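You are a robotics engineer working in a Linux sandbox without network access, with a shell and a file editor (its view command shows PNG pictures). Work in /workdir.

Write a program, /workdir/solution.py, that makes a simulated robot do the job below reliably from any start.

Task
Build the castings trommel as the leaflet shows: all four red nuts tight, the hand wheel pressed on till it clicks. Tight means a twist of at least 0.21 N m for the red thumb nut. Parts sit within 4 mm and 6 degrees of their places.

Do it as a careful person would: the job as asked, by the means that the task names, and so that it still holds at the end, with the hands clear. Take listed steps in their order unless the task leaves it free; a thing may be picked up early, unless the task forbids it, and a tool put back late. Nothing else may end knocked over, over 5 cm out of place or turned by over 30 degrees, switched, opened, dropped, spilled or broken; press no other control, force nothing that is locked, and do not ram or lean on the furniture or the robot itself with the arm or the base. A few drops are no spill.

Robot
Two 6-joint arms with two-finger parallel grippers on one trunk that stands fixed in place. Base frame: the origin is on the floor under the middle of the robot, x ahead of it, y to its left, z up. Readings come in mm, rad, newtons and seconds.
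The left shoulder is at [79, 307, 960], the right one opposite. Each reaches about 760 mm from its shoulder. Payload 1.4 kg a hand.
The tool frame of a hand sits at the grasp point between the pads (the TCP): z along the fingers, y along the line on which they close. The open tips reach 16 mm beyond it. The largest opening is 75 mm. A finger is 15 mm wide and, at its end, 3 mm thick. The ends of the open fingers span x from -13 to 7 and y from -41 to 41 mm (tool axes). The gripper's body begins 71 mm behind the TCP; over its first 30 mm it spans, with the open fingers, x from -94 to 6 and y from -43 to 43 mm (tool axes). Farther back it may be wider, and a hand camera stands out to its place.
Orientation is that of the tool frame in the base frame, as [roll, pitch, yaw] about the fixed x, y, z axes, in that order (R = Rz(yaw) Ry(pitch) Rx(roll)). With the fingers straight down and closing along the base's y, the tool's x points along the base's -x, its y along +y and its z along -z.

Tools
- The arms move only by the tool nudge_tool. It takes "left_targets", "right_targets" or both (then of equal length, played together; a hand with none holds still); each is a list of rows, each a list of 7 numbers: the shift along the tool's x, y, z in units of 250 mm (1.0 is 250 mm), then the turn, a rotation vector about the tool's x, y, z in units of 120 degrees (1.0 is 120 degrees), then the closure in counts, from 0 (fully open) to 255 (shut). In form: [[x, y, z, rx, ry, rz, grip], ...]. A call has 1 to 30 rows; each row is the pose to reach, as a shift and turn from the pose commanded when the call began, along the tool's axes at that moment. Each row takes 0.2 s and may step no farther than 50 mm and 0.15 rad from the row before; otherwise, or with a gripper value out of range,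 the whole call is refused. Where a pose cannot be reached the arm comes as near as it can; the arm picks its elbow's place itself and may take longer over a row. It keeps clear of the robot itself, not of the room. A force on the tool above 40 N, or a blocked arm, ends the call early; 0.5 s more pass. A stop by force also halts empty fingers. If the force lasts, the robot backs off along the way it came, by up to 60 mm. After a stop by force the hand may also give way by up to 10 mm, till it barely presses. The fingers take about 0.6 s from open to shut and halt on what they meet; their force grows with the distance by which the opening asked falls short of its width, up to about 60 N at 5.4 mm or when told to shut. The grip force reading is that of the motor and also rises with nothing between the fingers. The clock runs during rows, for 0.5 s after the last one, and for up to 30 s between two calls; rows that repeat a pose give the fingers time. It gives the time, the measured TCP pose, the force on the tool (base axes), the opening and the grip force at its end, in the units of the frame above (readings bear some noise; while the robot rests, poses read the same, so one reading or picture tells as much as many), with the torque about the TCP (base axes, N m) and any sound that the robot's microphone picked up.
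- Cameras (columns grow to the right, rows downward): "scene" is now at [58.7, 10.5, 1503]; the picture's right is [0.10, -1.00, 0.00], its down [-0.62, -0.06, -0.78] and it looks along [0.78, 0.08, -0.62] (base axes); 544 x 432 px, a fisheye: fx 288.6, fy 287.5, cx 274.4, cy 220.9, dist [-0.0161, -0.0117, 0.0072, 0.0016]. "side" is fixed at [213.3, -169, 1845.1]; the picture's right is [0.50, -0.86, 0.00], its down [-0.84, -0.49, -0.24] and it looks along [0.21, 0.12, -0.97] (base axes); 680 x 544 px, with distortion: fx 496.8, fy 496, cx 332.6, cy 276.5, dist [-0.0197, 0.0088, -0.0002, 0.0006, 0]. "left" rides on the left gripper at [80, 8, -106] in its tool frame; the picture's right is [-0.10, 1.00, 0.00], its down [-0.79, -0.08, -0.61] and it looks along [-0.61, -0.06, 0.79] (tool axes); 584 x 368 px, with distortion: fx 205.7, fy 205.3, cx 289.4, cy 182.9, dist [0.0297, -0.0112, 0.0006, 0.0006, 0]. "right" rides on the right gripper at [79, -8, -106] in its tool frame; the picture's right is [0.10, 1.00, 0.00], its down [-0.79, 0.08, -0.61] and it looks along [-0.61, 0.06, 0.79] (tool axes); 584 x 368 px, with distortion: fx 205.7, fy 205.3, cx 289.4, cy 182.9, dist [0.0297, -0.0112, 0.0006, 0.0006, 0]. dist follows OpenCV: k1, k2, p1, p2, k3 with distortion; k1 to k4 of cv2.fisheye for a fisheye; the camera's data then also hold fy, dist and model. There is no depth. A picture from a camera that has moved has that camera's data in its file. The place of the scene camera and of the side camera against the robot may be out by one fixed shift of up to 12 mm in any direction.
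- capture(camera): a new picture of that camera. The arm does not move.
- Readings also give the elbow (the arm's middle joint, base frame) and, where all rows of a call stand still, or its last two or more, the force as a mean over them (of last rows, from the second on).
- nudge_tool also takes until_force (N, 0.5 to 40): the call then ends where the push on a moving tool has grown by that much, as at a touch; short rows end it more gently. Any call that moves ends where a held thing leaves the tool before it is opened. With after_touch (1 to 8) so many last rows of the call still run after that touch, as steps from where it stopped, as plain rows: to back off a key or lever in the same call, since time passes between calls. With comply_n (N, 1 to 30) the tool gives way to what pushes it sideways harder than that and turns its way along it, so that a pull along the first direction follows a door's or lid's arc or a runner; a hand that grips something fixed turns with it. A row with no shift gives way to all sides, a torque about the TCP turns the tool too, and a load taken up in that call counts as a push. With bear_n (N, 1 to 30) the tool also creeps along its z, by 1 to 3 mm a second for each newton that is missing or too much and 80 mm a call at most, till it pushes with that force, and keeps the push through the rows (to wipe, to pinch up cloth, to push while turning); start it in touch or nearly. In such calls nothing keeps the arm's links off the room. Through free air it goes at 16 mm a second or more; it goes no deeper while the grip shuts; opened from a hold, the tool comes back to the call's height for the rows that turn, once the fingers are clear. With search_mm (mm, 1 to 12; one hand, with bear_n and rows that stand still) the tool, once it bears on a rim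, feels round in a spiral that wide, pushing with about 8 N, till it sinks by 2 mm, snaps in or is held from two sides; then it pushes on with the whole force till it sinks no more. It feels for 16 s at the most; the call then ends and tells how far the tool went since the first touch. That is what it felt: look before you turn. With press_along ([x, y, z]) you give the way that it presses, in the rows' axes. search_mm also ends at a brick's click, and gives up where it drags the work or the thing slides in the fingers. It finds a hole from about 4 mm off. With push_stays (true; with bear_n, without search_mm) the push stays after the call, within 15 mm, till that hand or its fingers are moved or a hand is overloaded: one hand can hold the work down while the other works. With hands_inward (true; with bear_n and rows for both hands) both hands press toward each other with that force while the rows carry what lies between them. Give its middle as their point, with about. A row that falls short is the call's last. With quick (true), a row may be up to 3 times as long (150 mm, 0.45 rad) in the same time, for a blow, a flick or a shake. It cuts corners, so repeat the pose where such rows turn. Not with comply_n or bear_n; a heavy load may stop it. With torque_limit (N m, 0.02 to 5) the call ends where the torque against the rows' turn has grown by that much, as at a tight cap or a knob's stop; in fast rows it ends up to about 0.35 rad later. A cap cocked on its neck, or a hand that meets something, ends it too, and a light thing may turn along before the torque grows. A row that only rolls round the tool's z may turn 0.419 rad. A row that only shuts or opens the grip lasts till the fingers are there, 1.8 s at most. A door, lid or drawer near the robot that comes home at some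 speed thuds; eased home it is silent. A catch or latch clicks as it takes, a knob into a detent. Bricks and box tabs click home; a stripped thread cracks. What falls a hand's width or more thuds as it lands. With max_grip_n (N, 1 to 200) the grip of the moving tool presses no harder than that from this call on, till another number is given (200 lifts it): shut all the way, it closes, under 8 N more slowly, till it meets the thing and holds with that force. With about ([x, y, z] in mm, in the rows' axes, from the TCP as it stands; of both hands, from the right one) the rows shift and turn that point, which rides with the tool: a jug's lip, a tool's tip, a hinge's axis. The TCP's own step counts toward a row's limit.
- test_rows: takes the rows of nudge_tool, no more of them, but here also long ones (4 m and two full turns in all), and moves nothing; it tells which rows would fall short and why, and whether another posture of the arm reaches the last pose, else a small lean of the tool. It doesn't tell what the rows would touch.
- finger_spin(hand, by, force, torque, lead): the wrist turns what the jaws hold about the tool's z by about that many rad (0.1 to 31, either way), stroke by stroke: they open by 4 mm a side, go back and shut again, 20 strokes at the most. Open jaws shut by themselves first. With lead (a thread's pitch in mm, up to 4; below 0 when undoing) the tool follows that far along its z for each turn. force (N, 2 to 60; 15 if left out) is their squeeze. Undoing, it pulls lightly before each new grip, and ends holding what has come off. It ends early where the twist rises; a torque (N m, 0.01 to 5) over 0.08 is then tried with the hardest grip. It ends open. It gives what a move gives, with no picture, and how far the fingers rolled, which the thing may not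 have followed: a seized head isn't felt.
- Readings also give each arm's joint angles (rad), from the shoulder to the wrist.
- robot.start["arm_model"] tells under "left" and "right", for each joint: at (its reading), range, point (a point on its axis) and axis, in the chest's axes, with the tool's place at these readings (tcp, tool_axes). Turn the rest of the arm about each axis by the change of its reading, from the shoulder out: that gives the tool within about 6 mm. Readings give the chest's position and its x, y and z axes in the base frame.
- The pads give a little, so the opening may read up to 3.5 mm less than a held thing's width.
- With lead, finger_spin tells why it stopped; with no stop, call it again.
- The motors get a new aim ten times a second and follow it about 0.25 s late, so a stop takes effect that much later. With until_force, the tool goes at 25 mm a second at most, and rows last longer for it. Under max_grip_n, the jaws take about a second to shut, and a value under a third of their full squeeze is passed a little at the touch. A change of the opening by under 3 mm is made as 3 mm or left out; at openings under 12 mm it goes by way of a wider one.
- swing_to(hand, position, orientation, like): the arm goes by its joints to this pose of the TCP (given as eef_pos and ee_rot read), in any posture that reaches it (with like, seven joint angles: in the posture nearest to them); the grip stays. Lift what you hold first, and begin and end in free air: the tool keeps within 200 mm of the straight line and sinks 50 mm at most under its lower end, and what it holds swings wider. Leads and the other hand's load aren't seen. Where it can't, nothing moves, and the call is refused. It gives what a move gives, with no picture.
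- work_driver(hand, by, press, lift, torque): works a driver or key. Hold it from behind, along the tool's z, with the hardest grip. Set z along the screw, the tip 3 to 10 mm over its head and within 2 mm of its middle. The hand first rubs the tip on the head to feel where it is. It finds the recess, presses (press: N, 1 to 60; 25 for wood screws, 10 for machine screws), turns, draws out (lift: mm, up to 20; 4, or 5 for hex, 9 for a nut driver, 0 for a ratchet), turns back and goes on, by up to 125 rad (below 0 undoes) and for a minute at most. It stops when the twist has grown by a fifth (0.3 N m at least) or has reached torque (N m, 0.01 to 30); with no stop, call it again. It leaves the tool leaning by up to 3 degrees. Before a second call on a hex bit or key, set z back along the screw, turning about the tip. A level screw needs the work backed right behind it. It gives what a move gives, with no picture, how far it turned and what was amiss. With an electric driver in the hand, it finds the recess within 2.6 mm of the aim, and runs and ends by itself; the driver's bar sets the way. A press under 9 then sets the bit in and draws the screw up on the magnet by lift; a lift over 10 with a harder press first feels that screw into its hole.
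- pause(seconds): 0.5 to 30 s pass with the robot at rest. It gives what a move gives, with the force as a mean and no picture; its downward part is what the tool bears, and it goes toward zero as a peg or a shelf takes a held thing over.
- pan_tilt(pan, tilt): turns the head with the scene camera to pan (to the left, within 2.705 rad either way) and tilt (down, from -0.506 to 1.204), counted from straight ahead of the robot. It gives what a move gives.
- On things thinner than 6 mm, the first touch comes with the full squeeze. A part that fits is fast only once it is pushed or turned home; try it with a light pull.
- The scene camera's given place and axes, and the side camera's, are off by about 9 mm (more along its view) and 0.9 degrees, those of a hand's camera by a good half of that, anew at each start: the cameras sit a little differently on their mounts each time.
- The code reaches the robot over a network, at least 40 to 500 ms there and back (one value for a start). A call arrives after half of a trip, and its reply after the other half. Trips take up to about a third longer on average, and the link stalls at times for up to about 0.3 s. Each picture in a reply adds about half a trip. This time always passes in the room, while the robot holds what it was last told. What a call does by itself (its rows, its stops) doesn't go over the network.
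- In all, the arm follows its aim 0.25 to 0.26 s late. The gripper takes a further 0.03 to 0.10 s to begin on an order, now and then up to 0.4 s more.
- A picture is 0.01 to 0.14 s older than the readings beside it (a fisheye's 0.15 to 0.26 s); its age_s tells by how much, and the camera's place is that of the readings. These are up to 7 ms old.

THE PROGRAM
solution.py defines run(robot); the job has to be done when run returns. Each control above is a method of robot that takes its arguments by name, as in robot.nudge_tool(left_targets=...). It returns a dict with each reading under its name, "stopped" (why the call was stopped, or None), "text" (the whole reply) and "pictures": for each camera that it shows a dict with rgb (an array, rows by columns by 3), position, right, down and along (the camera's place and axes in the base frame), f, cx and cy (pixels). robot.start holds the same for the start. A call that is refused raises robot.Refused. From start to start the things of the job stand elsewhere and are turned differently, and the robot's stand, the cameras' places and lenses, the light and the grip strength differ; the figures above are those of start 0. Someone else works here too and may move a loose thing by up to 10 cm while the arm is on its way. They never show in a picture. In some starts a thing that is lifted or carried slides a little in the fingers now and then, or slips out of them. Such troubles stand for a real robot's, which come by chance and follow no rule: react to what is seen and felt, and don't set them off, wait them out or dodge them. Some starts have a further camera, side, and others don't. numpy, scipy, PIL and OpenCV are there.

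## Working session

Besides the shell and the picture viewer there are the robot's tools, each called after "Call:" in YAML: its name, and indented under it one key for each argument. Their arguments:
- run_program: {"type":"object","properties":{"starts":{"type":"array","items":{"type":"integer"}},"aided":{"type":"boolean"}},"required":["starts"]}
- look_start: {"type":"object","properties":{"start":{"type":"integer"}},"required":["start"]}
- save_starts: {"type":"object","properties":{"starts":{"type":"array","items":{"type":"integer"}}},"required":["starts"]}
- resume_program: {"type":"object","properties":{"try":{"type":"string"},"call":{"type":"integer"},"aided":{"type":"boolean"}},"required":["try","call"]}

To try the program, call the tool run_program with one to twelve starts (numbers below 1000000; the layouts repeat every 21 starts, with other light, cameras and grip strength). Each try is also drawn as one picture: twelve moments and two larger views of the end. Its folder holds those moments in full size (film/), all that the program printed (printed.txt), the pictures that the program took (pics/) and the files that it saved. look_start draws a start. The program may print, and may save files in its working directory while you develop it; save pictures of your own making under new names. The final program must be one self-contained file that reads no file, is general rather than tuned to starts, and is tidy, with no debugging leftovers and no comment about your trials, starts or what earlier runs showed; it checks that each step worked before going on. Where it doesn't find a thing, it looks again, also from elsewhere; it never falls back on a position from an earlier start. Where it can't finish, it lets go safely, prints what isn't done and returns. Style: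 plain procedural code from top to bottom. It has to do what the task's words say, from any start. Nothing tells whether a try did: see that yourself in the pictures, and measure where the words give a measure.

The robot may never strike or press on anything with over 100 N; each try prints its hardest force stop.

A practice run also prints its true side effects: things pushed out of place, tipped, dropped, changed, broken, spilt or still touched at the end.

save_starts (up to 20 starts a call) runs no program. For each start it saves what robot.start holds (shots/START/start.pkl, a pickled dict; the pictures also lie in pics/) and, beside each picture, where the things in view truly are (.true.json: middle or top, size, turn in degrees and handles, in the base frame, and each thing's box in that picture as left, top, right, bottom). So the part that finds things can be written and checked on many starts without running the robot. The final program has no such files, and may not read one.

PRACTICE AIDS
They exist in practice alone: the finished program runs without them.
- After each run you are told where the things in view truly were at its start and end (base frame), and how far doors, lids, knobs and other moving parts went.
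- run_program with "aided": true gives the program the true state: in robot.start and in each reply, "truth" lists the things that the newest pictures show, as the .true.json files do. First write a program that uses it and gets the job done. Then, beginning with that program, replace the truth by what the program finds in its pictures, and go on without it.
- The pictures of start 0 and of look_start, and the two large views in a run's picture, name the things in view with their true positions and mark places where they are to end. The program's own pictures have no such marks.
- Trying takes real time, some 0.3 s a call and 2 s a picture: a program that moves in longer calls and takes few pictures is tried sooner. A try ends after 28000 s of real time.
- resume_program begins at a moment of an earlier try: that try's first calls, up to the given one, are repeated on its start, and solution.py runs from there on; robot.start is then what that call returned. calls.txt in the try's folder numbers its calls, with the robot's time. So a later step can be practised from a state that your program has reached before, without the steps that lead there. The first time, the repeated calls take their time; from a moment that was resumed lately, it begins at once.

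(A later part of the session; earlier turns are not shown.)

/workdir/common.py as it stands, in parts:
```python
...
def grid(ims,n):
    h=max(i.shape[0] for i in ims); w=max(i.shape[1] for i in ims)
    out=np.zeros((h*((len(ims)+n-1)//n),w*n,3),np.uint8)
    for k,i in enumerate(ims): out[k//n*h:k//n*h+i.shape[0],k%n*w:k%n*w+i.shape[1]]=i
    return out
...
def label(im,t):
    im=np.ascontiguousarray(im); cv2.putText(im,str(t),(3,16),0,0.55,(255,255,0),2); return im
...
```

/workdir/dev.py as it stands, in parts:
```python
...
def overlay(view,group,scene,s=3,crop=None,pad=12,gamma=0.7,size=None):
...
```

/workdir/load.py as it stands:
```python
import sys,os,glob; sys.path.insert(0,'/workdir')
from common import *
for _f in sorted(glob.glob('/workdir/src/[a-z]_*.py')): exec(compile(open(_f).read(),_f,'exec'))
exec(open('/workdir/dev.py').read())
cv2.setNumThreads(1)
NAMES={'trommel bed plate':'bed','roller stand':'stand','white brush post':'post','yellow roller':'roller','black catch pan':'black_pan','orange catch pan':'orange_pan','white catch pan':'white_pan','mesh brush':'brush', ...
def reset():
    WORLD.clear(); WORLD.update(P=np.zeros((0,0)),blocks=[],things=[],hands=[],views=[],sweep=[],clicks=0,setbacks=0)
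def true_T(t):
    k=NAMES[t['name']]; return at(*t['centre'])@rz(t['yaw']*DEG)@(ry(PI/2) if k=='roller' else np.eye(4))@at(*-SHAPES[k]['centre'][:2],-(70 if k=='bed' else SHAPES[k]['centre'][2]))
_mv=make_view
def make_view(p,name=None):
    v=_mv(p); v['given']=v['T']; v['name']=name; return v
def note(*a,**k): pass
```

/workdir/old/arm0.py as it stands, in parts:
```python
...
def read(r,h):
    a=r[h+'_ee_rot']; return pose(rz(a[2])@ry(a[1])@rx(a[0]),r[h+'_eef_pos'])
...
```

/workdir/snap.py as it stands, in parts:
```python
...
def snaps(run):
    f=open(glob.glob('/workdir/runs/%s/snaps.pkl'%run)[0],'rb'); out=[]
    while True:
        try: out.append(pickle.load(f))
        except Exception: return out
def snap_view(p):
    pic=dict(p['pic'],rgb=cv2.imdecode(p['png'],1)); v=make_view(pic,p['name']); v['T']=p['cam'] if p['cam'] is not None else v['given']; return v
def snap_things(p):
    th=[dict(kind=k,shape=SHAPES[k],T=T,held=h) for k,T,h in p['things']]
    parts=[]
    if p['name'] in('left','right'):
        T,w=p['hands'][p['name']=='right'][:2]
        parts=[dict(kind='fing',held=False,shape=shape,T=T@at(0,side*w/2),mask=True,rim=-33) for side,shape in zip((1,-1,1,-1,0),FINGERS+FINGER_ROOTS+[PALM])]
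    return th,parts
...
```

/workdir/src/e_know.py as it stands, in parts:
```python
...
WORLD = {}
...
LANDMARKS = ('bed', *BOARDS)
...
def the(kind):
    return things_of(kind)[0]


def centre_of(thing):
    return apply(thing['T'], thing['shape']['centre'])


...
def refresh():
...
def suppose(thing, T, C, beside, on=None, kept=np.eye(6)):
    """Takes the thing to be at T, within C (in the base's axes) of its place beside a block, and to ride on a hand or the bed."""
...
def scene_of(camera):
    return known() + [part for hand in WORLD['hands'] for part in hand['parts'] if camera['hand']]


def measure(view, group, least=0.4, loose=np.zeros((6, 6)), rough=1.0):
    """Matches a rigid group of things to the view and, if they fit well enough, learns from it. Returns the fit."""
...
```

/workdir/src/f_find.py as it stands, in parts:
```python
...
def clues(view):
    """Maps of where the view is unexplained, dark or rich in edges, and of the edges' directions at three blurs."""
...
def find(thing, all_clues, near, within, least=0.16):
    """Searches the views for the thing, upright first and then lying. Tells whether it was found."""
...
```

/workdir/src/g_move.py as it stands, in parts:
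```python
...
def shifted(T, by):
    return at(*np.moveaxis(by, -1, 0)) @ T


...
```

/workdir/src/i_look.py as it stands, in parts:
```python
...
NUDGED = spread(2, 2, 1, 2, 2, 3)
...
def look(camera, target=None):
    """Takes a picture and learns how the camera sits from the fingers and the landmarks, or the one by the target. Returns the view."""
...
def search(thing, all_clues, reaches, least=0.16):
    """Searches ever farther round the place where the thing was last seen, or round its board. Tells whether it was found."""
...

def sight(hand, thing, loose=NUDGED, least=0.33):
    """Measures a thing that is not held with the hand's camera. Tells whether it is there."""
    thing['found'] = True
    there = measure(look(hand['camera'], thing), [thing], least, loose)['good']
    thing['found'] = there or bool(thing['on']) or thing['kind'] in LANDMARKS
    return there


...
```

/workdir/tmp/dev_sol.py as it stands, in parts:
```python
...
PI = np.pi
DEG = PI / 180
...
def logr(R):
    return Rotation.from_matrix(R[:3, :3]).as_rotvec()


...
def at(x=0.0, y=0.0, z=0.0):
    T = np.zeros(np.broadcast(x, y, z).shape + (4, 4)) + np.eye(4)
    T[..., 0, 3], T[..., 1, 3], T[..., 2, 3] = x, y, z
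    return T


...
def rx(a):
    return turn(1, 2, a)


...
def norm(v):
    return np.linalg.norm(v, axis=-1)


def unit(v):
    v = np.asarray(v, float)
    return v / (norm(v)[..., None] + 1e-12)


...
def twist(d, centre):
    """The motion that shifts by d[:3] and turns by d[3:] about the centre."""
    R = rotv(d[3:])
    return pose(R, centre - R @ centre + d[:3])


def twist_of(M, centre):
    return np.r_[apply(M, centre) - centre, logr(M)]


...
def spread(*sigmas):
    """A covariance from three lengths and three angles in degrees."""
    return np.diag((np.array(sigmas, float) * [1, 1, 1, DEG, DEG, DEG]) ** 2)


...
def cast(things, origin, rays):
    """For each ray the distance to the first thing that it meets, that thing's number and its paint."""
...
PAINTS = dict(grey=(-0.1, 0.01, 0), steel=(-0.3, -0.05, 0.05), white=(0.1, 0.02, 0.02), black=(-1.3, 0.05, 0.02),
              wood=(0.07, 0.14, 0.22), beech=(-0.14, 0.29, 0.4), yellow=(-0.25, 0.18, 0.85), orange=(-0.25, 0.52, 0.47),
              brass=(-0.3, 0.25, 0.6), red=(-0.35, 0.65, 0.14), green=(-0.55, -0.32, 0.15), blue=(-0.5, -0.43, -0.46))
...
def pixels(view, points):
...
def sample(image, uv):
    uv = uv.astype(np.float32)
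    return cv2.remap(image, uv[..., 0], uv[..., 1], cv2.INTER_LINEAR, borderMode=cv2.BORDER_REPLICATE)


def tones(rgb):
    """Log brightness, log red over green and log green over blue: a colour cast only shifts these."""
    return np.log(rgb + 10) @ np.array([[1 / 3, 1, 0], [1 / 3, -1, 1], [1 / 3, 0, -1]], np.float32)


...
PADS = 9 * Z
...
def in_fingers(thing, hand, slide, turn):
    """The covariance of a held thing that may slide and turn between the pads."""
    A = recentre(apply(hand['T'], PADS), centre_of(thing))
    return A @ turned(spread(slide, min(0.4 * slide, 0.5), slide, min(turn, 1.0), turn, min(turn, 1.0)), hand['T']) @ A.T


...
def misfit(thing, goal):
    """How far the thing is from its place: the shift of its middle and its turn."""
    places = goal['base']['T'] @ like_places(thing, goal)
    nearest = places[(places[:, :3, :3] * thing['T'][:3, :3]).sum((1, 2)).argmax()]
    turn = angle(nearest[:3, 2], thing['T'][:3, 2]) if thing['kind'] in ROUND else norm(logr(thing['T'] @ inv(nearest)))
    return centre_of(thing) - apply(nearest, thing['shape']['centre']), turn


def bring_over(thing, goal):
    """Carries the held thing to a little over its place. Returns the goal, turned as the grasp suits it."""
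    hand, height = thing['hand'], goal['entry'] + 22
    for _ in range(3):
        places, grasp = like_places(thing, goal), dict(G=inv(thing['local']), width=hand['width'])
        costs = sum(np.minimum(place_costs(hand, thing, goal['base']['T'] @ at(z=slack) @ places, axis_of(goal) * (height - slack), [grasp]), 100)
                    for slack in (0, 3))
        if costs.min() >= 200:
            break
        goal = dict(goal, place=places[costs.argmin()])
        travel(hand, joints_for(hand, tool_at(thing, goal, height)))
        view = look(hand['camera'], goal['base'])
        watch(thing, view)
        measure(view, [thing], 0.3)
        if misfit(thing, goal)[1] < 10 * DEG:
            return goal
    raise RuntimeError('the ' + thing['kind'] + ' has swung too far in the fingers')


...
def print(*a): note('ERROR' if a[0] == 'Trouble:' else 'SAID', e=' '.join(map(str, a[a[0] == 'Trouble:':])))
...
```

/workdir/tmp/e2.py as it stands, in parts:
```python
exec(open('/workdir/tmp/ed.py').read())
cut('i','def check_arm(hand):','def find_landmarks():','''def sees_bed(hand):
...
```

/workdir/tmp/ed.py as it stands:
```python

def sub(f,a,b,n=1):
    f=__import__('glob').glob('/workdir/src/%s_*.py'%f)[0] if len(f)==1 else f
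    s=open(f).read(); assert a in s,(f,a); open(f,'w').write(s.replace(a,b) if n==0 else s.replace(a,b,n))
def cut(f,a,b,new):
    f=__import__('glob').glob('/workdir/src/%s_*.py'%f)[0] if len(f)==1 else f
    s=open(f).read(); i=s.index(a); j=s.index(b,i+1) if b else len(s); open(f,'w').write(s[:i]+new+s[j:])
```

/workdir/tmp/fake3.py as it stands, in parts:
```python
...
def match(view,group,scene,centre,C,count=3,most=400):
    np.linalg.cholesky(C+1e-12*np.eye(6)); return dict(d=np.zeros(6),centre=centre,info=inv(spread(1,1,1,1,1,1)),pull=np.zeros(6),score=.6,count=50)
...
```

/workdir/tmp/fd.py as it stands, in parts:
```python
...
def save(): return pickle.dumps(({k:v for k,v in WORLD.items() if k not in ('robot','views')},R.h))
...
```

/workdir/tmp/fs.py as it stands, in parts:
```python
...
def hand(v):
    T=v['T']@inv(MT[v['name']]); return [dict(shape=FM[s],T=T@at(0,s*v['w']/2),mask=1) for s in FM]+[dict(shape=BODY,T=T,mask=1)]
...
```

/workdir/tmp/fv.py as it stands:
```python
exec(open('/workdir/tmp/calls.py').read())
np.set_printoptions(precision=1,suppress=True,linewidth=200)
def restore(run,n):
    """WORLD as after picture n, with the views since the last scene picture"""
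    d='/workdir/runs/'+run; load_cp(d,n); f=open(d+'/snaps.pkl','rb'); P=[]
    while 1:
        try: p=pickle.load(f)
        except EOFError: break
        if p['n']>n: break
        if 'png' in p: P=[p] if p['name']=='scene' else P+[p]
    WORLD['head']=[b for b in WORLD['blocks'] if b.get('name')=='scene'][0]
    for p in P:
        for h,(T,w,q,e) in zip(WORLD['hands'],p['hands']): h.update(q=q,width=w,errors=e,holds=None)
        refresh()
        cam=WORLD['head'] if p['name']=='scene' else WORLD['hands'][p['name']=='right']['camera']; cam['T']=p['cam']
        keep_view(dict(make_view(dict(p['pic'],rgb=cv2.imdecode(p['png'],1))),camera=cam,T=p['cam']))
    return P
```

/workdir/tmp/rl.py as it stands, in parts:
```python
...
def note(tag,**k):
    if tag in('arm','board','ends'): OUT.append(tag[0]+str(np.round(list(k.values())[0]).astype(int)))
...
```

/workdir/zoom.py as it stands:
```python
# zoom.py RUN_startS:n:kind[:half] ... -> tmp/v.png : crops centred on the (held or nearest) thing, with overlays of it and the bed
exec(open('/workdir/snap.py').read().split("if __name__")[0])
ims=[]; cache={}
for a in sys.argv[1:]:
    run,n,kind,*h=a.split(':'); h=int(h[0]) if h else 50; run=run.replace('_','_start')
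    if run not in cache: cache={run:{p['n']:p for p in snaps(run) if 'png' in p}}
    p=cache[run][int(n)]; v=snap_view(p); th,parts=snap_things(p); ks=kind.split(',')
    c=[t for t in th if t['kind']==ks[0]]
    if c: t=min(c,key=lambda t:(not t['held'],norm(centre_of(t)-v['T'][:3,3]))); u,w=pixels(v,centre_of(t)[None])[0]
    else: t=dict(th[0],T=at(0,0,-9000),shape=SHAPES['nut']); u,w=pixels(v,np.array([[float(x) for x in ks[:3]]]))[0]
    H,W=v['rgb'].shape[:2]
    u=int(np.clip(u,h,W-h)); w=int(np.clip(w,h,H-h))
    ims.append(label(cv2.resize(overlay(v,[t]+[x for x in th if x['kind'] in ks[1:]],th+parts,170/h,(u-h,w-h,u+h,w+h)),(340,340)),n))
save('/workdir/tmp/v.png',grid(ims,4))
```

```bash
cd /workdir && cat > tmp/e3.py <<'E'
exec(open('/workdir/tmp/ed.py').read())
sub('i','''def sight(hand, thing''','''def mind_collar(nut, view):
    """A nut's head looks the same from both sides. Takes its collar to be on the side where the brass shows, and tells whether that is new."""
    eye, rest, options = view['T'][:3, 3], [other for other in scene_of(view['camera']) if other is not nut], []
    points = centre_of(nut) + np.random.default_rng(0).uniform(-20, 20, (2500, 3))
    tint = tones(sample(view['rgb'], pixels(view, points)[None])[0]) @ [0, 1, -1]
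    for T in (nut['T'], nut['T'] @ at(z=22) @ rx(PI)):
        trial = dict(nut, T=T)
        fit = match(view, [trial], rest + [trial], centre_of(trial), spread(1.5, 1.5, 1.5, 3, 3, 3), 1, 200)
        trial['T'] = twist(fit['d'], fit['centre']) @ T
        paint = cast(rest + [trial], eye, unit(points - eye))[2]
        due, seen = norm(paint[:, None] - [PAINTS['red'], PAINTS['brass']]) < 0.01, np.c_[tint > 0.12, tint < -0.3]
        options.append(fit['score'] * (due & seen).sum() / ((due | seen).sum() + 1))
    note('collar', s=100 * np.array(options))
    turned_over = options[1] > max(1.05 * options[0], 0.2)
    if turned_over:
        suppose(nut, trial['T'], NUDGED / 4, nut, nut['on'])
    return turned_over


def sight(hand, thing''')
sub('i','''    there = measure(look(hand['camera'], thing), [thing], least, loose)['good']
    thing['found'] = there or bool(thing['on']) or thing['kind'] in LANDMARKS
''','''    view = look(hand['camera'], thing)
    there = measure(view, [thing], least, loose)['good']
    thing['found'] = there or bool(thing['on']) or thing['kind'] in LANDMARKS
    if there and thing['kind'] == 'nut' and not thing['on'] and mind_collar(thing, view):
        raise RuntimeError('the nut lies the other way round')
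''')
sub('j','''        measure(view, [thing], 0.3)
        if misfit(thing, goal)[1] < 10''','''        if measure(view, [thing], 0.3)['good'] and thing['kind'] == 'nut':
            mind_collar(thing, view)
        if misfit(thing, goal)[1] < 10''')
E
python3 tmp/e3.py; awk '$1>=648 && $1<=790' runs/020_start1156/log.txt | grep -v "hang by" | cut -c1-190 | awk '$1<=690 || $1>=722'
```

```text
 649  1477 at grasp miss=[ 0.4 -0.  -0.4]
 650  1478 shut width=55.40 due=56
 651  1480 lifted short=2.83
 651  1480 route short=0 top=952.26
 653  1485 watch s=[43.7 38.  36.8 37.2] moved=[ 0.1 -0.4  0.8 -0.   0.1  0. ] slid=False
 653  1485   .pic c=left f=left_:0.59(1.7) hoppe:0.43(1.2)
 657  1493 plan hopper hand=left cost=0.03 k=19 spot=False
 657  1493   .pic c=left f=left_:0.60(1.5) hoppe:0.44(1.0)
 659  1497   .pic c=left f=left_:0.60(1.3) hoppe:0.57(5.3)
 661  1503 at grasp miss=[ 0.3 -0.3  0.3]
 662  1504 shut width=55.40 due=56
 663  1506 lifted short=-0.98
 663  1506 route short=0 top=916.18
 665  1508 watch s=[19.6 -0.5 -0.2  6.9] moved=[ 1.1 -0.7  0.8  2.3 -0.2 -0.4] slid=False
 665  1508   .pic c=left f=bed:0.69(2.2) hoppe:0.21(3.0)
 667  1511 watch s=[18.4 -6.  12.9 14.3] moved=[ 1.5 -0.6  1.4  2.7  0.7  0.2] slid=False
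 667  1511   .pic c=left f=bed:0.58(2.4)
 669  1517 look on s=[35.3 47.9]
 669  1517 hover off=[-1.7 -2.3 22.7] attempt=0
 669  1517   .pic c=right f=bed:0.54(2.5) hoppe:0.33(4.0)
 670  1521 peck off=[10.3 -1.9 20.9]
 671  1527 rub off=[11.4 -1.1 21.9]
 673  1530 watch s=[18.8 -5.8 21.4 20.3] moved=[ 2.2  1.4 14.1 -1.4 -9.4  0.7] slid=True
 673  1530   .pic c=left f=bed:0.65(1.8)
 674  1530 look on s=[38.7 42.4]
 674  1530 hover off=[ 2.5 -4.1  2.9] attempt=1
 674  1530   .pic c=right f=bed:0.54(1.8) hoppe:0.38(4.6)
 675  1534 peck off=[ 0.7 -4.4 -0.8]
 676  1540 rub off=[ 0.5 -4.2 -0.8]
 678  1543 watch s=[19.5  5.   8.4 22.5] moved=[ 3.6  1.3  8.4  0.8 40.3 -1.8] slid=True
 678  1543   .pic c=left f=bed:0.70(2.3)
 679  1543 look on s=[28.1 44.3]
 679  1543 hover off=[  2.1 -10.8   6.5] attempt=2
 679  1543   .pic c=right f=bed:0.54(1.5) hoppe:0.44(8.2)
 680  1547 peck off=[  0.9 -10.2   5.3]
 681  1553 rub off=[  1.3 -10.2   4.6]
 683  1556 watch s=[17.2 -7.7  5.6 10.7] moved=[ 1.  -4.5  5.2 -1.7 -0.7  1.1] slid=False
 683  1556   .pic c=left f=bed:0.79(1.5)
 684  1556 look on s=[31. 28.]
 684  1556 hover off=[  0.8 -10.3   8.1] attempt=3
 684  1556   .pic c=right f=bed:0.55(1.2) hoppe:0.36(1.3)
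 685  1560 peck off=[-0.  -9.6  5.3]
 686  1566 rub off=[ 0.2 -9.6  5.9]
 688  1568 watch s=[13.5  2.   4.7  4.2] moved=[-0.   1.5 -0.9  1.1 -0.   0. ] slid=False
 688  1568 route short=-2.65 top=1035.54
 688  1568   .pic c=left f=bed:0.81(1.3)
 722  1661 look on s=[18.6 23.6]
 722  1661 hover off=[ 1.7 -9.4  6.6] attempt=10
 722  1661   .pic c=right f=bed:0.46(0.3) hoppe:0.18(1.8)
 723  1665 peck off=[ 1.1 -8.8  6.2]
 724  1672 rub off=[ 1.4 -8.7  6.7]
 724  1672 ERROR e=the hopper does not go in
 726  1677 route short=0 top=971.99
 728  1681 watch s=[27.7 -1.9  4.5 -2.2] moved=[1.8 0.8 0.8 0.1 0.1 0.8] slid=False
 728  1681 route short=0 top=914.78
 728  1681   .pic c=left f=left_:0.65(0.5) hoppe:0.27(2.7)
 730  1684 watch s=[27.4 -1.1 17.9  0.3] moved=[ 1.8  0.8  0.6 -0.3  0.2  0.7] slid=False
 730  1684   .pic c=left f=left_:0.65(0.9) hoppe:0.28(2.3)
 734  1692   .pic c=left f=left_:0.61(0.7) hoppe:0.08(7.2)
 736  1697   .pic c=scene f=bed:0.47(2.3)
 738  1700   .pic c=left f=left_:0.63(0.9)
 740  1704   .pic c=left f=left_:0.56(1.1) bed:0.60(2.2)
 743  1713   .pic c=scene f=bed:0.46(3.6) left_:0.46(7.4) right:0.38(4.5)
 744  1713 tall kind=hopper hidden=False score=0.49
 744  1713 plan hopper hand=left cost=4.81 k=4 spot=True
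 744  1713   .pic c=scene f=
 746  1717   .pic c=left f=left_:0.57(1.5) bed:0.51(2.7) hoppe:0.41(1.9)
 748  1723 at grasp miss=[-50.4  12.6  -3.9]
 750  1725 ERROR e=the hopper is not where it was
 750  1725   .pic c=left f=left_:0.47(1.3) bed:0.43(2.6) hoppe:0.16(4.7)
 756  1734   .pic c=scene f=bed:0.49(2.1) left_:0.46(5.7) right:0.39(4.4)
 757  1734 tall kind=hopper hidden=False score=0.20
 757  1734   .pic c=scene f=
 758  1734   .pic c=scene f=bed:0.48(2.1)
 760  1737   .pic c=left f=left_:0.61(1.6)
 762  1741 plan hopper hand=left cost=8.20 k=94 spot=True
 762  1741   .pic c=left f=left_:0.57(1.5) bed:0.62(2.9)
 764  1754   .pic c=left f=left_:0.56(1.2) bed:0.76(2.1) hoppe:0.50(5.3)
 766  1759 at grasp miss=[  8.8  -8.2 -11.5]
 768  1761   .pic c=left f=left_:0.57(1.0) bed:0.70(2.4) hoppe:0.46(4.2)
 770  1766 !! nudge_tool stopped=stopped in row 6 (left hand): the force on the tool passed its limit at 40 N (the readings are from after the stop); the commanded pose is now the measured o
 770  1766 at grasp miss=[ 27.  -16.8 -32.8]
 772  1768   .pic c=left f=left_:0.57(1.3) bed:0.60(3.4) hoppe:0.39(3.0)
 773  1770 !! nudge_tool stopped=stopped in row 4 (left hand): the force on the tool passed its limit at 40 N (the readings are from after the stop); the commanded pose is now the measured o
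 774  1772 at grasp miss=[ 30.5 -28.2 -34.5]
 775  1774 ERROR e=the fingers do not get round the hopper
 781  1785   .pic c=scene f=bed:0.47(3.6) left_:0.44(10.1) right:0.39(4.2)
 782  1785 tall kind=hopper hidden=False score=0.26
 782  1785 plan hopper hand=left cost=8.46 k=97 spot=True
 782  1785   .pic c=scene f=
 784  1791   .pic c=left f=left_:0.46(8.0) hoppe:0.36(6.3)
 786  1796 at grasp miss=[-0.2  0.6  0.2]
 787  1798 shut width=58.00 due=60
 788  1800 lifted short=1.70
 788  1800 route short=0 top=986.83
 790  1806 watch s=[14.9 12.3 10.5 12.  11.2 17. ] moved=[-6.8 -0.1 -1.9 -1.7 63.5  0.4] slid=True
 790  1806   .pic c=left f=left_:0.39(6.5) hoppe:0.17(2.7)
```

```bash
cd /workdir && export OMP_NUM_THREADS=1; python3 zoom.py 020_1156:653:hopper:130 020_1156:657:hopper:110 020_1156:659:hopper:110 020_1156:665:hopper:130 020_1156:667:hopper,bed:130 020_1156:669:hopper,bed:110 020_1156:674:hopper,bed:110 020_1156:679:hopper,bed:110 020_1156:684:hopper,bed:110 020_1156:746:hopper:150 020_1156:750:hopper:150 020_1156:764:hopper:150
```

```text
Traceback (most recent call last):
  File "/workdir/zoom.py", line 10, in <module>
    else: t=dict(th[0],T=at(0,0,-9000),shape=SHAPES['nut']); u,w=pixels(v,np.array([[float(x) for x in ks[:3]]]))[0]
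                                                                                     ~~~~~^^^
ValueError: could not convert string to float: 'hopper'
```

View /workdir/tmp/v.png

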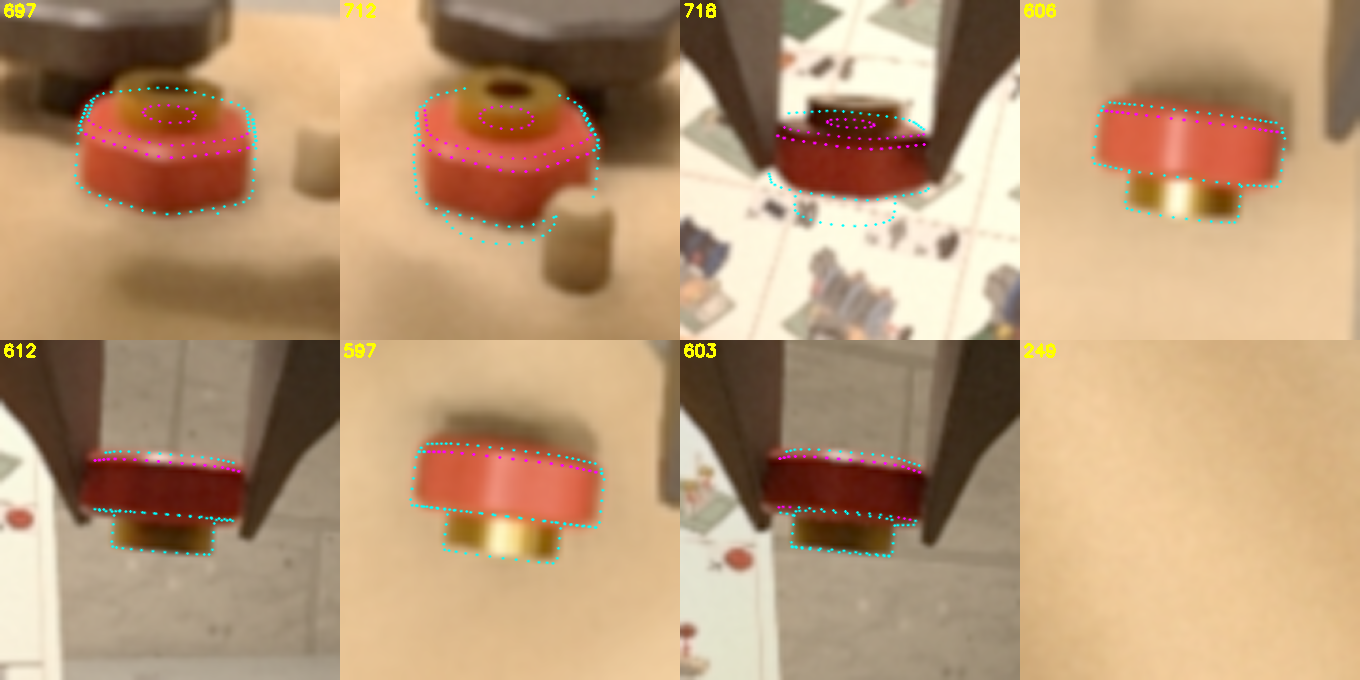

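```bash
cd /workdir && export OMP_NUM_THREADS=1; python3 zoom.py 020_1156:653:hopper:130 020_1156:657:hopper:110 020_1156:659:hopper:110 020_1156:665:hopper:130 020_1156:667:hopper,bed:130 020_1156:669:hopper,bed:110 020_1156:674:hopper,bed:110 020_1156:679:hopper,bed:110 020_1156:684:hopper,bed:110 020_1156:746:hopper:150 020_1156:768:hopper:150 020_1156:764:hopper:150
```

```text
(no output)
```

View /workdir/tmp/v.png

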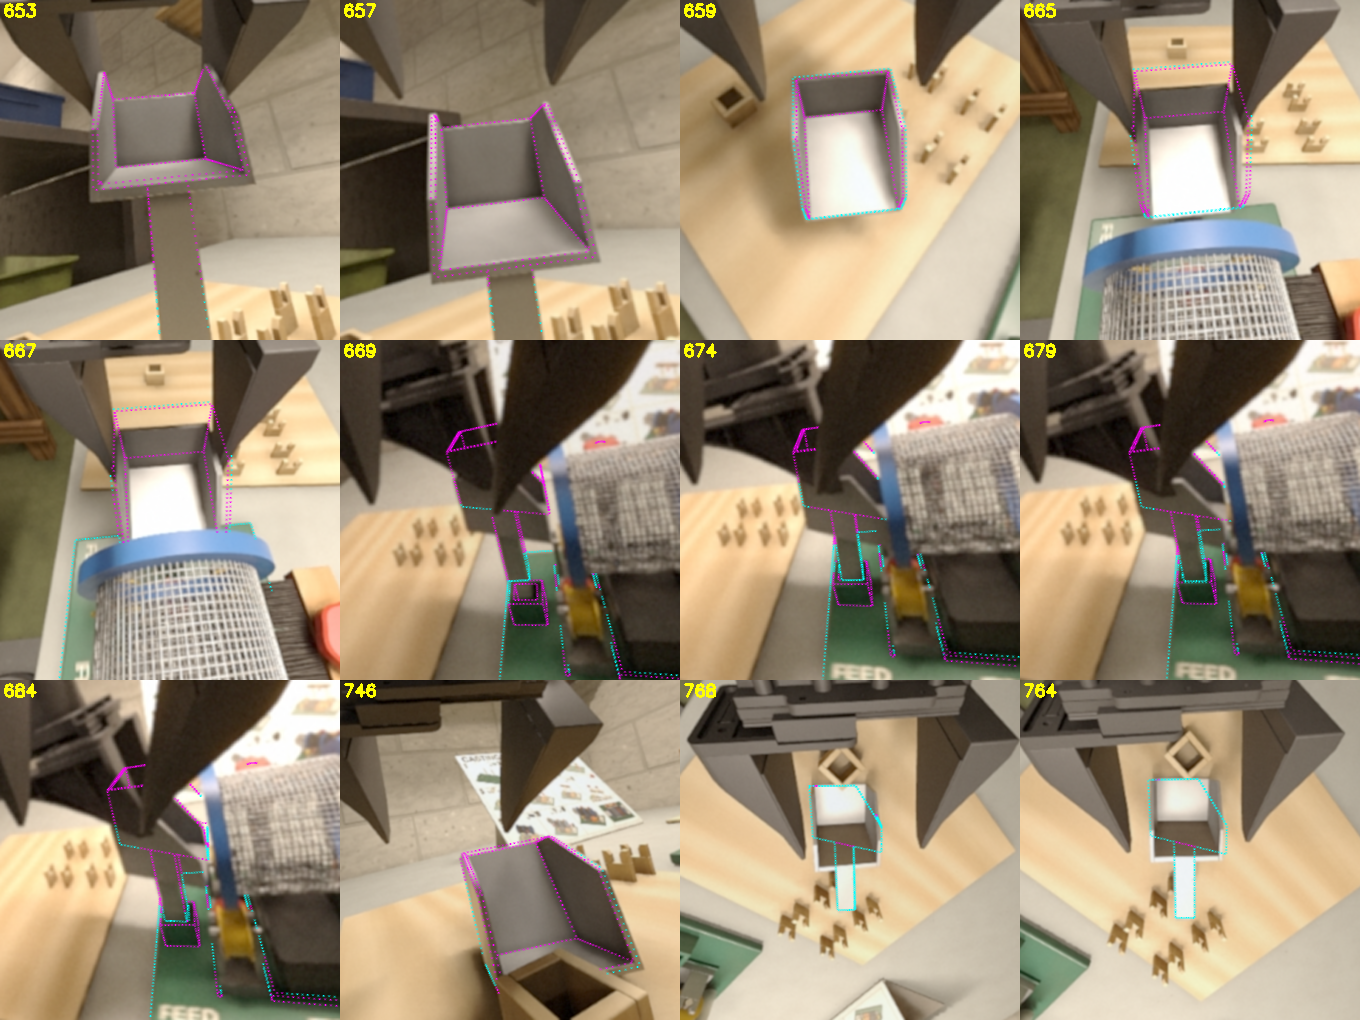

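```bash
cd /workdir && cat > tmp/ws.py <<'E'
import glob,re
for d in sorted(glob.glob('runs/01[5-8]_*')+glob.glob('runs/020_*')):
    L=open(d+'/log.txt').read().split('\n'); kind=''; first=False
    for i,l in enumerate(L):
        m=re.search(r' plan (\w+) hand',l)
        if m and m[1]!='strokes': kind=m[1]; first=True
        if ' watch ' in l:
            s=[float(x) for x in l.split('s=[')[1].split(']')[0].split()]
            if first and ('slid=True' in l or s[0]<30):
                nx=[x for x in L[i+1:i+4] if '.pic' in x][0].split()[-1]
                print(d[5:].replace('start',''),l.split()[0],kind,'%.0f %.0f'%(s[0],max(s[1:])),re.sub(r'\s+',' ',l.split('moved=')[1]),nx)
            first=False
E
python3 tmp/ws.py
```

```text
015_1072 369 roller 31 50 [ 3.6 -0.3 -0.7 0.6 14.2 -1.5] slid=True rolle:0.61(0.0)
015_1073 550 brush 35 44 [-3.2 -0.3 -2.4 -0.4 17.6 -0.7] slid=True brush:0.53(1.0)
015_1076 560 nut 51 57 [ 4.8 -0.2 -9.2 0.2 3.3 -0.2] slid=True nut:0.67(2.7)
015_1077 406 roller 50 52 [ 2.7 0. -4.5 -0.1 8.8 0. ] slid=True rolle:0.59(0.4)
015_1079 405 roller 62 66 [-0.1 -0. 0.8 5.9 -7.7 1.7] slid=True rolle:0.80(0.2)
015_1079 438 roller 13 29 [ -5.3 -0.4 -1.3 0.6 -60.9 0.1] slid=True rolle:0.84(4.2)
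015_1079 493 black_pan 3 -7 [ 0.6 0.1 -0.4 0.1 -0.2 -0.2] slid=False black:0.03(2.1)
015_1086 639 brush 38 54 [-3.9 0.2 -0.9 -0.3 15.5 -0.1] slid=True brush:0.62(0.2)
015_1087 507 post 37 43 [ 4.4 0.3 6.2 -0.2 -0.2 0.2] slid=True post:0.50(0.2)
015_1087 533 post 48 54 [ 5.8 0.4 7.3 -0.5 0.2 0.6] slid=True post:0.61(0.1)
015_1088 440 white_pan 21 9 [-0.2 0.6 -1.5 -1.2 0.9 0.1] slid=False white:0.21(3.7)
015_1088 495 white_pan 24 21 [ 1.8 0.3 -2. 0.8 1.8 -1.1] slid=False white:0.25(2.2)
015_1089 520 brush 35 49 [-4.2 0. -1.4 -0. 16.1 -0.5] slid=True brush:0.49(0.2)
015_1089 680 drum 28 44 [ 3.9 0. 5.4 -2.9 3.1 0.8] slid=True drum:0.54(0.1)
016_1096 453 brush 31 57 [-4.1 0.1 -1.4 -0.2 15.3 -0.3] slid=True brush:0.67(0.2)
016_1100 508 brush 34 36 [-7.1 0.1 -1.7 -0.6 10.6 -0.8] slid=True brush:0.46(0.5)
016_1102 534 brush 32 50 [-4. 0.3 -1.4 -0.2 17. -1.4] slid=True brush:0.59(0.1)
016_1105 477 brush 29 48 [-4.1 0.1 -1.7 0.1 16.5 -1.2] slid=True brush:0.58(0.2)
016_1105 728 hopper 30 30 [-0.3 0.9 -0.4 -3.9 4.5 -1.1] slid=True hoppe:0.38(0.9)
016_1107 548 brush 36 40 [-4.5 0. -1. 0. 17.5 0.9] slid=True brush:0.49(0.2)
016_1110 609 brush 36 63 [-5.4 0.3 0.6 0.4 14.1 -0.1] slid=True brush:0.74(0.7)
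016_1110 784 hopper 26 26 [ 0.4 -0. 0.6 -1.7 -1.2 2.8] slid=False hoppe:0.41(5.2)
017_1115 475 brush 32 34 [-6.5 -0.1 -3.1 -0.4 11.3 -0.3] slid=True brush:0.45(0.4)
017_1116 476 brush 36 47 [-0.7 -0.2 -1.2 -0.2 8.6 -1.1] slid=True brush:0.55(0.2)
017_1127 460 brush 32 41 [-6.5 0.1 -2.9 -0.1 10. -0.7] slid=True brush:0.51(0.3)
017_1128 496 brush 41 42 [-5.9 -0. -5.7 0.5 13.1 0.2] slid=True brush:0.54(1.2)
017_1128 687 hopper 35 37 [ 0.5 -0.3 1.2 -1.3 8.1 -0.9] slid=True hoppe:0.49(0.4)
017_1149 498 brush 37 42 [-5.6 0. 0.3 -0.1 16.4 -1.2] slid=True brush:0.50(1.2)
018_1134 457 brush 43 44 [-7.1 0.2 -4.1 -0. 12.1 -0.2] slid=True brush:0.58(1.1)
018_1136 469 brush 31 45 [-3.8 -0.2 -2. -0.1 17.5 -0.5] slid=True brush:0.51(0.6)
018_1138 487 brush 34 54 [-4.4 0.1 0.1 -0.2 15.9 -0.8] slid=True brush:0.64(0.2)
018_1141 158 stand 24 14 [-0.3 0.4 1.4 -0.3 -0.2 -0.7] slid=False stand:0.27(2.4)
018_1145 594 hopper 28 24 [ 1.1 0. -1.2 -1.6 0.5 0.1] slid=False hoppe:0.32(2.4)
018_1152 513 brush 37 54 [-3.8 0. -1.8 -0.1 16.1 -0.6] slid=True brush:0.65(0.3)
018_1153 475 brush 33 43 [-3.7 -0.2 -3. -0.8 17.6 -0.7] slid=True brush:0.54(0.6)
018_1154 382 orange_pan 37 40 [-2.3 0.1 1.9 0.6 -0.2 0.8] slid=True orang:0.46(0.8)
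020_1156 665 hopper 20 7 [ 1.1 -0.7 0.8 2.3 -0.2 -0.4] slid=False hoppe:0.21(3.0)
020_1156 790 hopper 15 17 [-6.8 -0.1 -1.9 -1.7 63.5 0.4] slid=True hoppe:0.17(2.7)
020_1156 820 hopper 27 23 [ 0.2 -0.2 0.3 0.2 0.7 1.5] slid=False hoppe:0.29(0.8)
020_1158 448 brush 56 65 [-3.2 -0.4 -1. 1.2 6.8 0.3] slid=True brush:0.75(1.6)
020_1162 421 orange_pan 42 42 [-2.8 0.7 1.5 0. -1.2 -0.3] slid=True orang:0.51(0.0)
020_1168 525 brush 29 38 [-4.9 -0.1 -6.4 0.1 12.7 0. ] slid=True brush:0.58(1.8)
020_1169 482 brush 32 38 [-4.6 0.3 -5.2 0.8 9.5 0.3] slid=True brush:0.50(0.1)
020_1170 522 brush 29 35 [-3.8 0.6 -1.9 -1.1 17.9 -2.4] slid=True brush:0.47(1.8)
020_1173 495 brush 28 42 [-2.8 -0.3 -4.3 0.5 18.6 -0.3] slid=True brush:0.48(2.1)
020_1175 386 orange_pan 15 10 [-1.2 -0.3 -1.5 1.5 0.3 0.9] slid=False orang:0.20(3.5)
```

```bash
cd /workdir && cat > tmp/wt.py <<'E'
exec(open('/workdir/snap.py').read().split("if __name__")[0])
import re
for run in sys.argv[1:]:
    run=os.path.basename(run); want={}; first=False
    for l in open('runs/%s/log.txt'%run):
        if ' lifted ' in l: first=True
        if ' watch ' in l and first: want[int(l.split()[0])]=l; first=False
    for p in snaps(run):
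        if 'png' in p and p['n'] in want:
            view=snap_view(p); th,parts=snap_things(p); held=[t for t in th if t['held']]
            if not held: continue
            thing=held[0]; hand=dict(T=p['hands'][p['name']=='right'][0]); scene=[t for t in th+parts if t is not thing]
            pivot=hand['T']@at(*PADS); down=-Z+hand['T'][2,1]*hand['T'][:3,1]; o=[]
            for sink,slide,turn in ((0,0.2,0.3),(0,3.5,8),(10,3,3)):
                trial=dict(thing,T=shifted(thing['T'],sink*down))
                fit=match(view,[trial],scene+[trial],centre_of(trial),spread(1,1,1,1,1,1)+in_fingers(trial,hand,slide,turn),2,200)
                M=twist(fit['d'],fit['centre']); T=M@trial['T']
                nearer=np.ptp(norm(np.array([pivot,M@pivot])[:,:3,3]-view['T'][:3,3]))
                o.append((fit['score']-(0.07*(slide>1)+0.15*min(norm(logr(T@inv(thing['T']))),0.5)+0.02*max(nearer-2.5,0)),fit['score'],(centre_of(dict(thing,T=T))-centre_of(thing))@down))
            print(run,p['n'],thing['kind'],'%.2f'%(o[2][0]-max(o[0][0],o[1][0])),' | '.join('%.2f %.2f %.1f'%x for x in o),flush=True)
E
export OMP_NUM_THREADS=1 OPENBLAS_NUM_THREADS=1; python3 tmp/wt.py runs/018_* runs/020_* > tmp/wt_a.txt & python3 tmp/wt.py runs/015_* runs/017_* > tmp/wt_b.txt; wait; cat tmp/wt_?.txt | wc -l; cat tmp/wt_?.txt | sort -k4 -n -r | head -16
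```

```text
944
015_start1088 495 white_pan 0.04 0.23 0.23 -0.5 | 0.14 0.26 2.1 | 0.27 0.34 16.6
020_start1170 731 nut 0.03 0.40 0.40 -2.5 | 0.30 0.39 -1.7 | 0.43 0.51 0.1
020_start1175 386 orange_pan 0.02 0.16 0.16 -1.9 | -0.00 0.16 -7.8 | 0.18 0.26 22.0
018_start1154 364 black_pan 0.00 0.40 0.40 0.1 | 0.31 0.38 0.6 | 0.40 0.48 2.4
020_start1175 451 orange_pan -0.01 0.43 0.43 0.2 | 0.37 0.46 1.5 | 0.41 0.49 2.2
020_start1158 448 brush -0.01 0.69 0.69 -0.1 | 0.69 0.76 -0.1 | 0.68 0.75 0.2
018_start1144 430 orange_pan -0.01 0.48 0.48 -0.4 | 0.40 0.47 -0.3 | 0.47 0.56 1.8
020_start1170 522 brush -0.02 0.49 0.49 0.1 | 0.33 0.43 0.6 | 0.46 0.55 -4.5
018_start1152 675 hopper -0.02 0.40 0.40 -0.0 | 0.34 0.41 0.1 | 0.38 0.46 1.0
017_start1130 427 orange_pan -0.02 0.41 0.41 -0.1 | 0.37 0.47 1.6 | 0.39 0.47 2.1
017_start1122 463 orange_pan -0.02 0.50 0.50 0.3 | 0.45 0.55 1.8 | 0.48 0.56 2.1
015_start1088 440 white_pan -0.02 0.25 0.26 1.5 | 0.09 0.22 -1.6 | 0.23 0.37 12.7
020_start1173 495 brush -0.03 0.54 0.55 -0.1 | 0.45 0.52 -0.5 | 0.51 0.58 0.8
020_start1172 387 orange_pan -0.03 0.49 0.49 0.2 | 0.41 0.48 0.2 | 0.46 0.54 2.3
020_start1156 790 hopper -0.03 0.14 0.14 0.7 | 0.13 0.27 13.7 | 0.11 0.19 13.3
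018_start1153 380 black_pan -0.03 0.44 0.45 -0.1 | 0.34 0.48 0.8 | 0.40 0.48 0.8
```

```bash
cd /workdir && export OMP_NUM_THREADS=1; grep -E "1156 665|1141 158" tmp/wt_?.txt; cat > tmp/wt2.py <<'E'
exec(open('/workdir/snap.py').read().split("if __name__")[0])
np.set_printoptions(precision=1,suppress=True,linewidth=200)
ims=[]
for run,n in (('020_start1156',665),('020_start1175',386),('018_start1141',158),('015_start1088',440)):
    p=[p for p in snaps(run) if p['n']==n][0]
    view=snap_view(p); th,parts=snap_things(p); thing=[t for t in th if t['held']][0]
    hand=dict(T=p['hands'][p['name']=='right'][0]); scene=[t for t in th+parts if t is not thing]; o=[]
    for x in range(-15,16,6):
      for z in range(-15,22,6):
        trial=dict(thing,T=hand['T']@at(x,0,z)@inv(hand['T'])@thing['T'])
        fit=match(view,[trial],scene+[trial],centre_of(trial),spread(1,1,1,1,1,1)+in_fingers(trial,hand,3.5,8),2,200)
        o.append((fit['score'],twist(fit['d'],fit['centre'])@trial['T']))
    o.sort(key=lambda a:-a[0]); print(run,n,'down in tool',-hand['T'][2,:3])
    for s,T in o[:3]: print('  %.2f'%s,twist_of(inv(hand['T'])@T@inv(thing['T'])@hand['T'],PADS)/[1,1,1,DEG,DEG,DEG])
    for t in (thing,dict(thing,T=o[0][1])): ims.append(label(cv2.resize(overlay(view,[t],scene+[t],170/120,(170,80,410,320)),(340,340)),n))
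save('tmp/v.png',grid(ims,4))
E
python3 tmp/wt2.py
```

```text
tmp/wt_a.txt:018_start1141 158 stand -0.11 0.26 0.26 -0.6 | 0.11 0.27 -7.8 | 0.15 0.24 17.7
tmp/wt_a.txt:020_start1156 665 hopper -0.09 0.23 0.24 1.8 | 0.01 0.33 16.9 | 0.14 0.34 17.9
020_start1156 665 down in tool [ 0.1 -0.   1. ]
  0.41 [-0.5 -1.  20.5 -0.1  0.7  1.2]
  0.40 [-0.4 -1.  20.  -0.3  1.2  1.4]
  0.39 [-3.9 -0.2 23.4  0.4 -3.   1. ]
020_start1175 386 down in tool [0.2 0.  1. ]
  0.29 [12.1  2.2 17.6 -1.6 -0.9 -0.6]
  0.29 [11.6  2.3 18.  -1.3 -0.6 -0.6]
  0.28 [13.3  2.3 17.2 -1.8 -2.1 -0.8]
018_start1141 158 down in tool [ 0.3 -0.   0.9]
  0.29 [ 4.8  1.5 18.4 -0.6 18.6 -1.7]
  0.28 [ 3.3  0.3 14.5  0.  17.1 -1. ]
  0.28 [ 1.7  1.8 23.6 -0.8 15.8 -1.4]
015_start1088 440 down in tool [0.2 0.  1. ]
  0.38 [ 17.8  -2.2   9.9  -1.6 -16.7  -1.4]
  0.37 [11.8 -3.3 15.9 -2.4  3.7 -1. ]
  0.37 [ 17.3  -0.7  13.8  -1.3 -18.1  -1.1]
```

View /workdir/tmp/v.png

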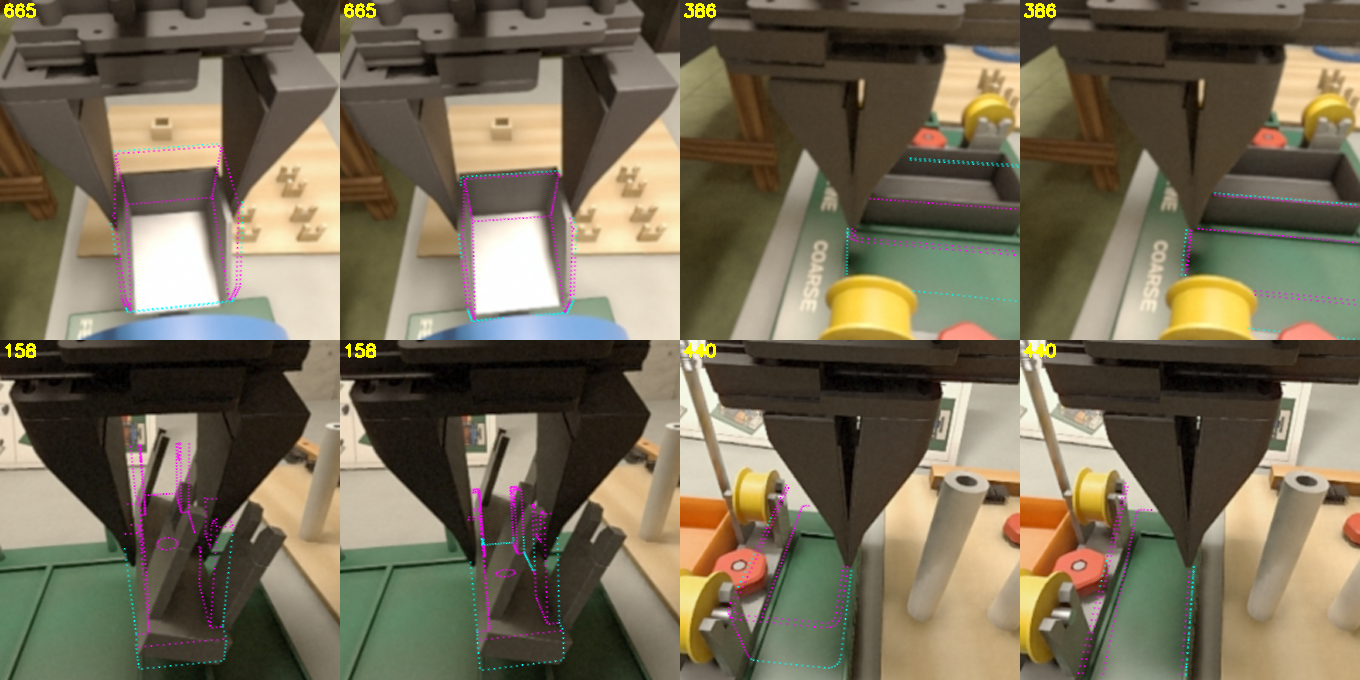

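```bash
cd /workdir && export OMP_NUM_THREADS=1; cat > tmp/hs.py <<'E'
import glob,re,numpy as np
H=[];M=[]
for d in sorted(glob.glob('runs/01[6-8]_*')+glob.glob('runs/020_*')):
    for l in open(d+'/log.txt'):
        if ' hang by' in l: H.append((np.linalg.norm(np.array(l.split('[')[1].split(']')[0].split(),float)),float(l.split('turn=')[1]),d[5:],l.split()[0]))
        if ' at grasp' in l: M.append((np.linalg.norm(np.array(l.split('[')[1].split(']')[0].split(),float)),d[5:],l.split()[0]))
print(len(H),np.percentile([h[0] for h in H],[50,90,99,99.5]),np.percentile([h[1] for h in H],[50,90,99,99.5]))
print(' '.join('%.0f/%.0f:%s:%s'%(h[0],h[1],h[2][-4:],h[3]) for h in sorted(H)[::-1][:30]))
print(len(M),' '.join('%.0f:%s:%s'%(h[0],h[1][-4:],h[2]) for h in sorted(M)[::-1][:24]))
E
python3 tmp/hs.py; grep -n "OTHER_RESTS" -A5 src/b_parts.py; cat > tmp/hf.py <<'E'
exec(open('/workdir/tmp/fv.py').read())
P=restore('020_start1156',762)
for k,T,h in P[-1]['things']:
    if k in('bed','left_board','right_board','hopper'): t=the(k); t['local']=T; t['on']=None
refresh(); t=the('hopper'); c=centre_of(t); t['found']=False
for v,p in zip(WORLD['views'],P): v['T']=p['cam']
for _ in range(2):
    t['found']=False
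    find(t,[clues(v) for v in WORLD['views']],c*[1,1,0],(115,115,PI),0.18)
    print([('%.2f'%r[0],r[4][2,:3]) for r in t['results']], t['T'][2,:3])
E
python3 tmp/hf.py
```

```text
2394 [ 3.60693776  7.92217427 11.48079862 12.95100892] [0.655   1.29    1.9107  2.29035]
73/12:1156:747 24/3:1156:769 22/5:1147:94 17/1:1110:486 16/1:1110:492 14/1:1156:666 14/2:1173:429 14/3:1144:74 14/2:1129:489 14/1:1110:686 14/1:1153:563 13/0:1174:555 13/1:1114:144 13/1:1174:419 13/1:1153:470 13/1:1110:692 12/1:1110:544 12/1:1149:360 12/2:1150:464 12/2:1142:93 12/1:1129:138 12/1:1172:120 12/1:1110:612 12/1:1102:474 11/1:1171:318 11/1:1122:474 11/1:1110:631 11/1:1130:511 11/1:1107:551 11/1:1110:625
1319 54:1156:774 52:1156:748 46:1156:770 17:1156:766 8:1141:394 6:1107:175 5:1149:658 5:1172:467 4:1092:197 4:1169:345 4:1173:430 4:1147:356 4:1173:690 4:1174:478 4:1144:170 4:1153:564 4:1162:29 3:1175:311 3:1128:380 3:1168:544 3:1105:128 3:1138:358 3:1156:804 3:1138:375
100:OTHER_RESTS = dict(stand=[ry(PI / 2)], roller=[rx(PI / 2), rx(25 * DEG)], nut=[ry(PI / 2), ry(50 * DEG), rx(PI)],
101-                   post=[rx(PI / 2)], brush=[rx(-PI / 2)], drum=[rx(PI / 2)], wheel=[rx(43 * DEG), rx(PI)],
102-                   hopper=[rx(76 * DEG), rx(-76 * DEG), ry(70 * DEG), ry(-79 * DEG), rx(PI)] + ON_SIDE,
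103-                   black_pan=[ry(PI / 2)], orange_pan=[ry(PI / 2)], white_pan=[ry(PI / 2)])
104-# Let go like this, a thing tips upright by itself.
105-LEANING = dict(nut=ry(30 * DEG), stand=ry(15 * DEG), brush=rx(-15 * DEG), black_pan=ry(20 * DEG), orange_pan=ry(20 * DEG), white_pan=ry(20 * DEG))
[('0.07', array([-0., -0.,  1.])), ('0.05', array([ 0., -0.,  1.])), ('0.06', array([-0. , -0.1,  1. ])), ('0.05', array([-0.,  0.,  1.])), ('0.12', array([0.1, 1. , 0.1])), ('0.09', array([0.1, 1. , 0. ])), ('0.08', array([-0. ,  1. ,  0.3])), ('0.07', array([0.2, 1. , 0.2])), ('0.19', array([-0. , -1. ,  0.1])), ('0.08', array([-0. , -1. ,  0.2])), ('0.14', array([ 0. , -1. ,  0.1])), ('0.07', array([ 0. , -1. ,  0.2])), ('0.16', array([-1. ,  0. ,  0.1])), ('0.07', array([-0.9, -0. ,  0.4])), ('0.06', array([-0.9, -0. ,  0.3])), ('0.18', array([ 1. , -0. ,  0.1])), ('0.08', array([1. , 0. , 0.2])), ('0.14', array([1. , 0. , 0.1])), ('0.16', array([ 1.,  0., -0.])), ('0.09', array([ 0.1, -0.1, -1. ])), ('0.12', array([-0.2, -0.1, -1. ])), ('0.08', array([ 0. , -0.1, -1. ])), ('0.06', array([-0. ,  0.1, -1. ])), ('0.14', array([-0.1,  1. ,  0. ])), ('0.10', array([ 0.1,  1. , -0.1])), ('0.06', array([0.1, 1. , 0. ])), ('0.05', array([-0.1,  1. ,  0.1])), ('0.21', array([-0. , -1. ,  0.1])), ('0.08', array([ 0., -1.,  0.]))] [-0.  -1.   0.1]
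[('0.08', array([-0., -0.,  1.])), ('0.05', array([0., 0., 1.])), ('0.05', array([-0.1,  0. ,  1. ])), ('0.06', array([-0. , -0.1,  1. ])), ('0.13', array([0. , 1. , 0.1])), ('0.10', array([ 0.1,  1. , -0. ])), ('0.08', array([-0. ,  1. ,  0.3])), ('0.06', array([-0. ,  1. ,  0.2])), ('0.19', array([-0. , -1. ,  0.1])), ('0.17', array([-0. , -1. ,  0.1])), ('0.08', array([ 0. , -1. ,  0.2])), ('0.07', array([-0. , -0.9,  0.4])), ('0.16', array([-1. ,  0. ,  0.1])), ('0.05', array([-1. ,  0. ,  0.3])), ('0.18', array([ 1., -0.,  0.])), ('0.08', array([1. , 0. , 0.2])), ('0.15', array([ 1., -0.,  0.])), ('0.08', array([0.9, 0.1, 0.4])), ('0.10', array([ 0.1, -0.1, -1. ])), ('0.12', array([-0.2, -0.1, -1. ])), ('0.09', array([-0.1,  0.1, -1. ])), ('0.06', array([-0.,  0., -1.])), ('0.15', array([-0.1,  1. ,  0. ])), ('0.08', array([0., 1., 0.])), ('0.09', array([-0.1,  1. , -0.1])), ('0.05', array([-0.1,  1. ,  0. ])), ('0.22', array([-0. , -1. ,  0.1])), ('0.18', array([-0. , -1. , -0.1]))] [-0.  -1.   0.1]
```

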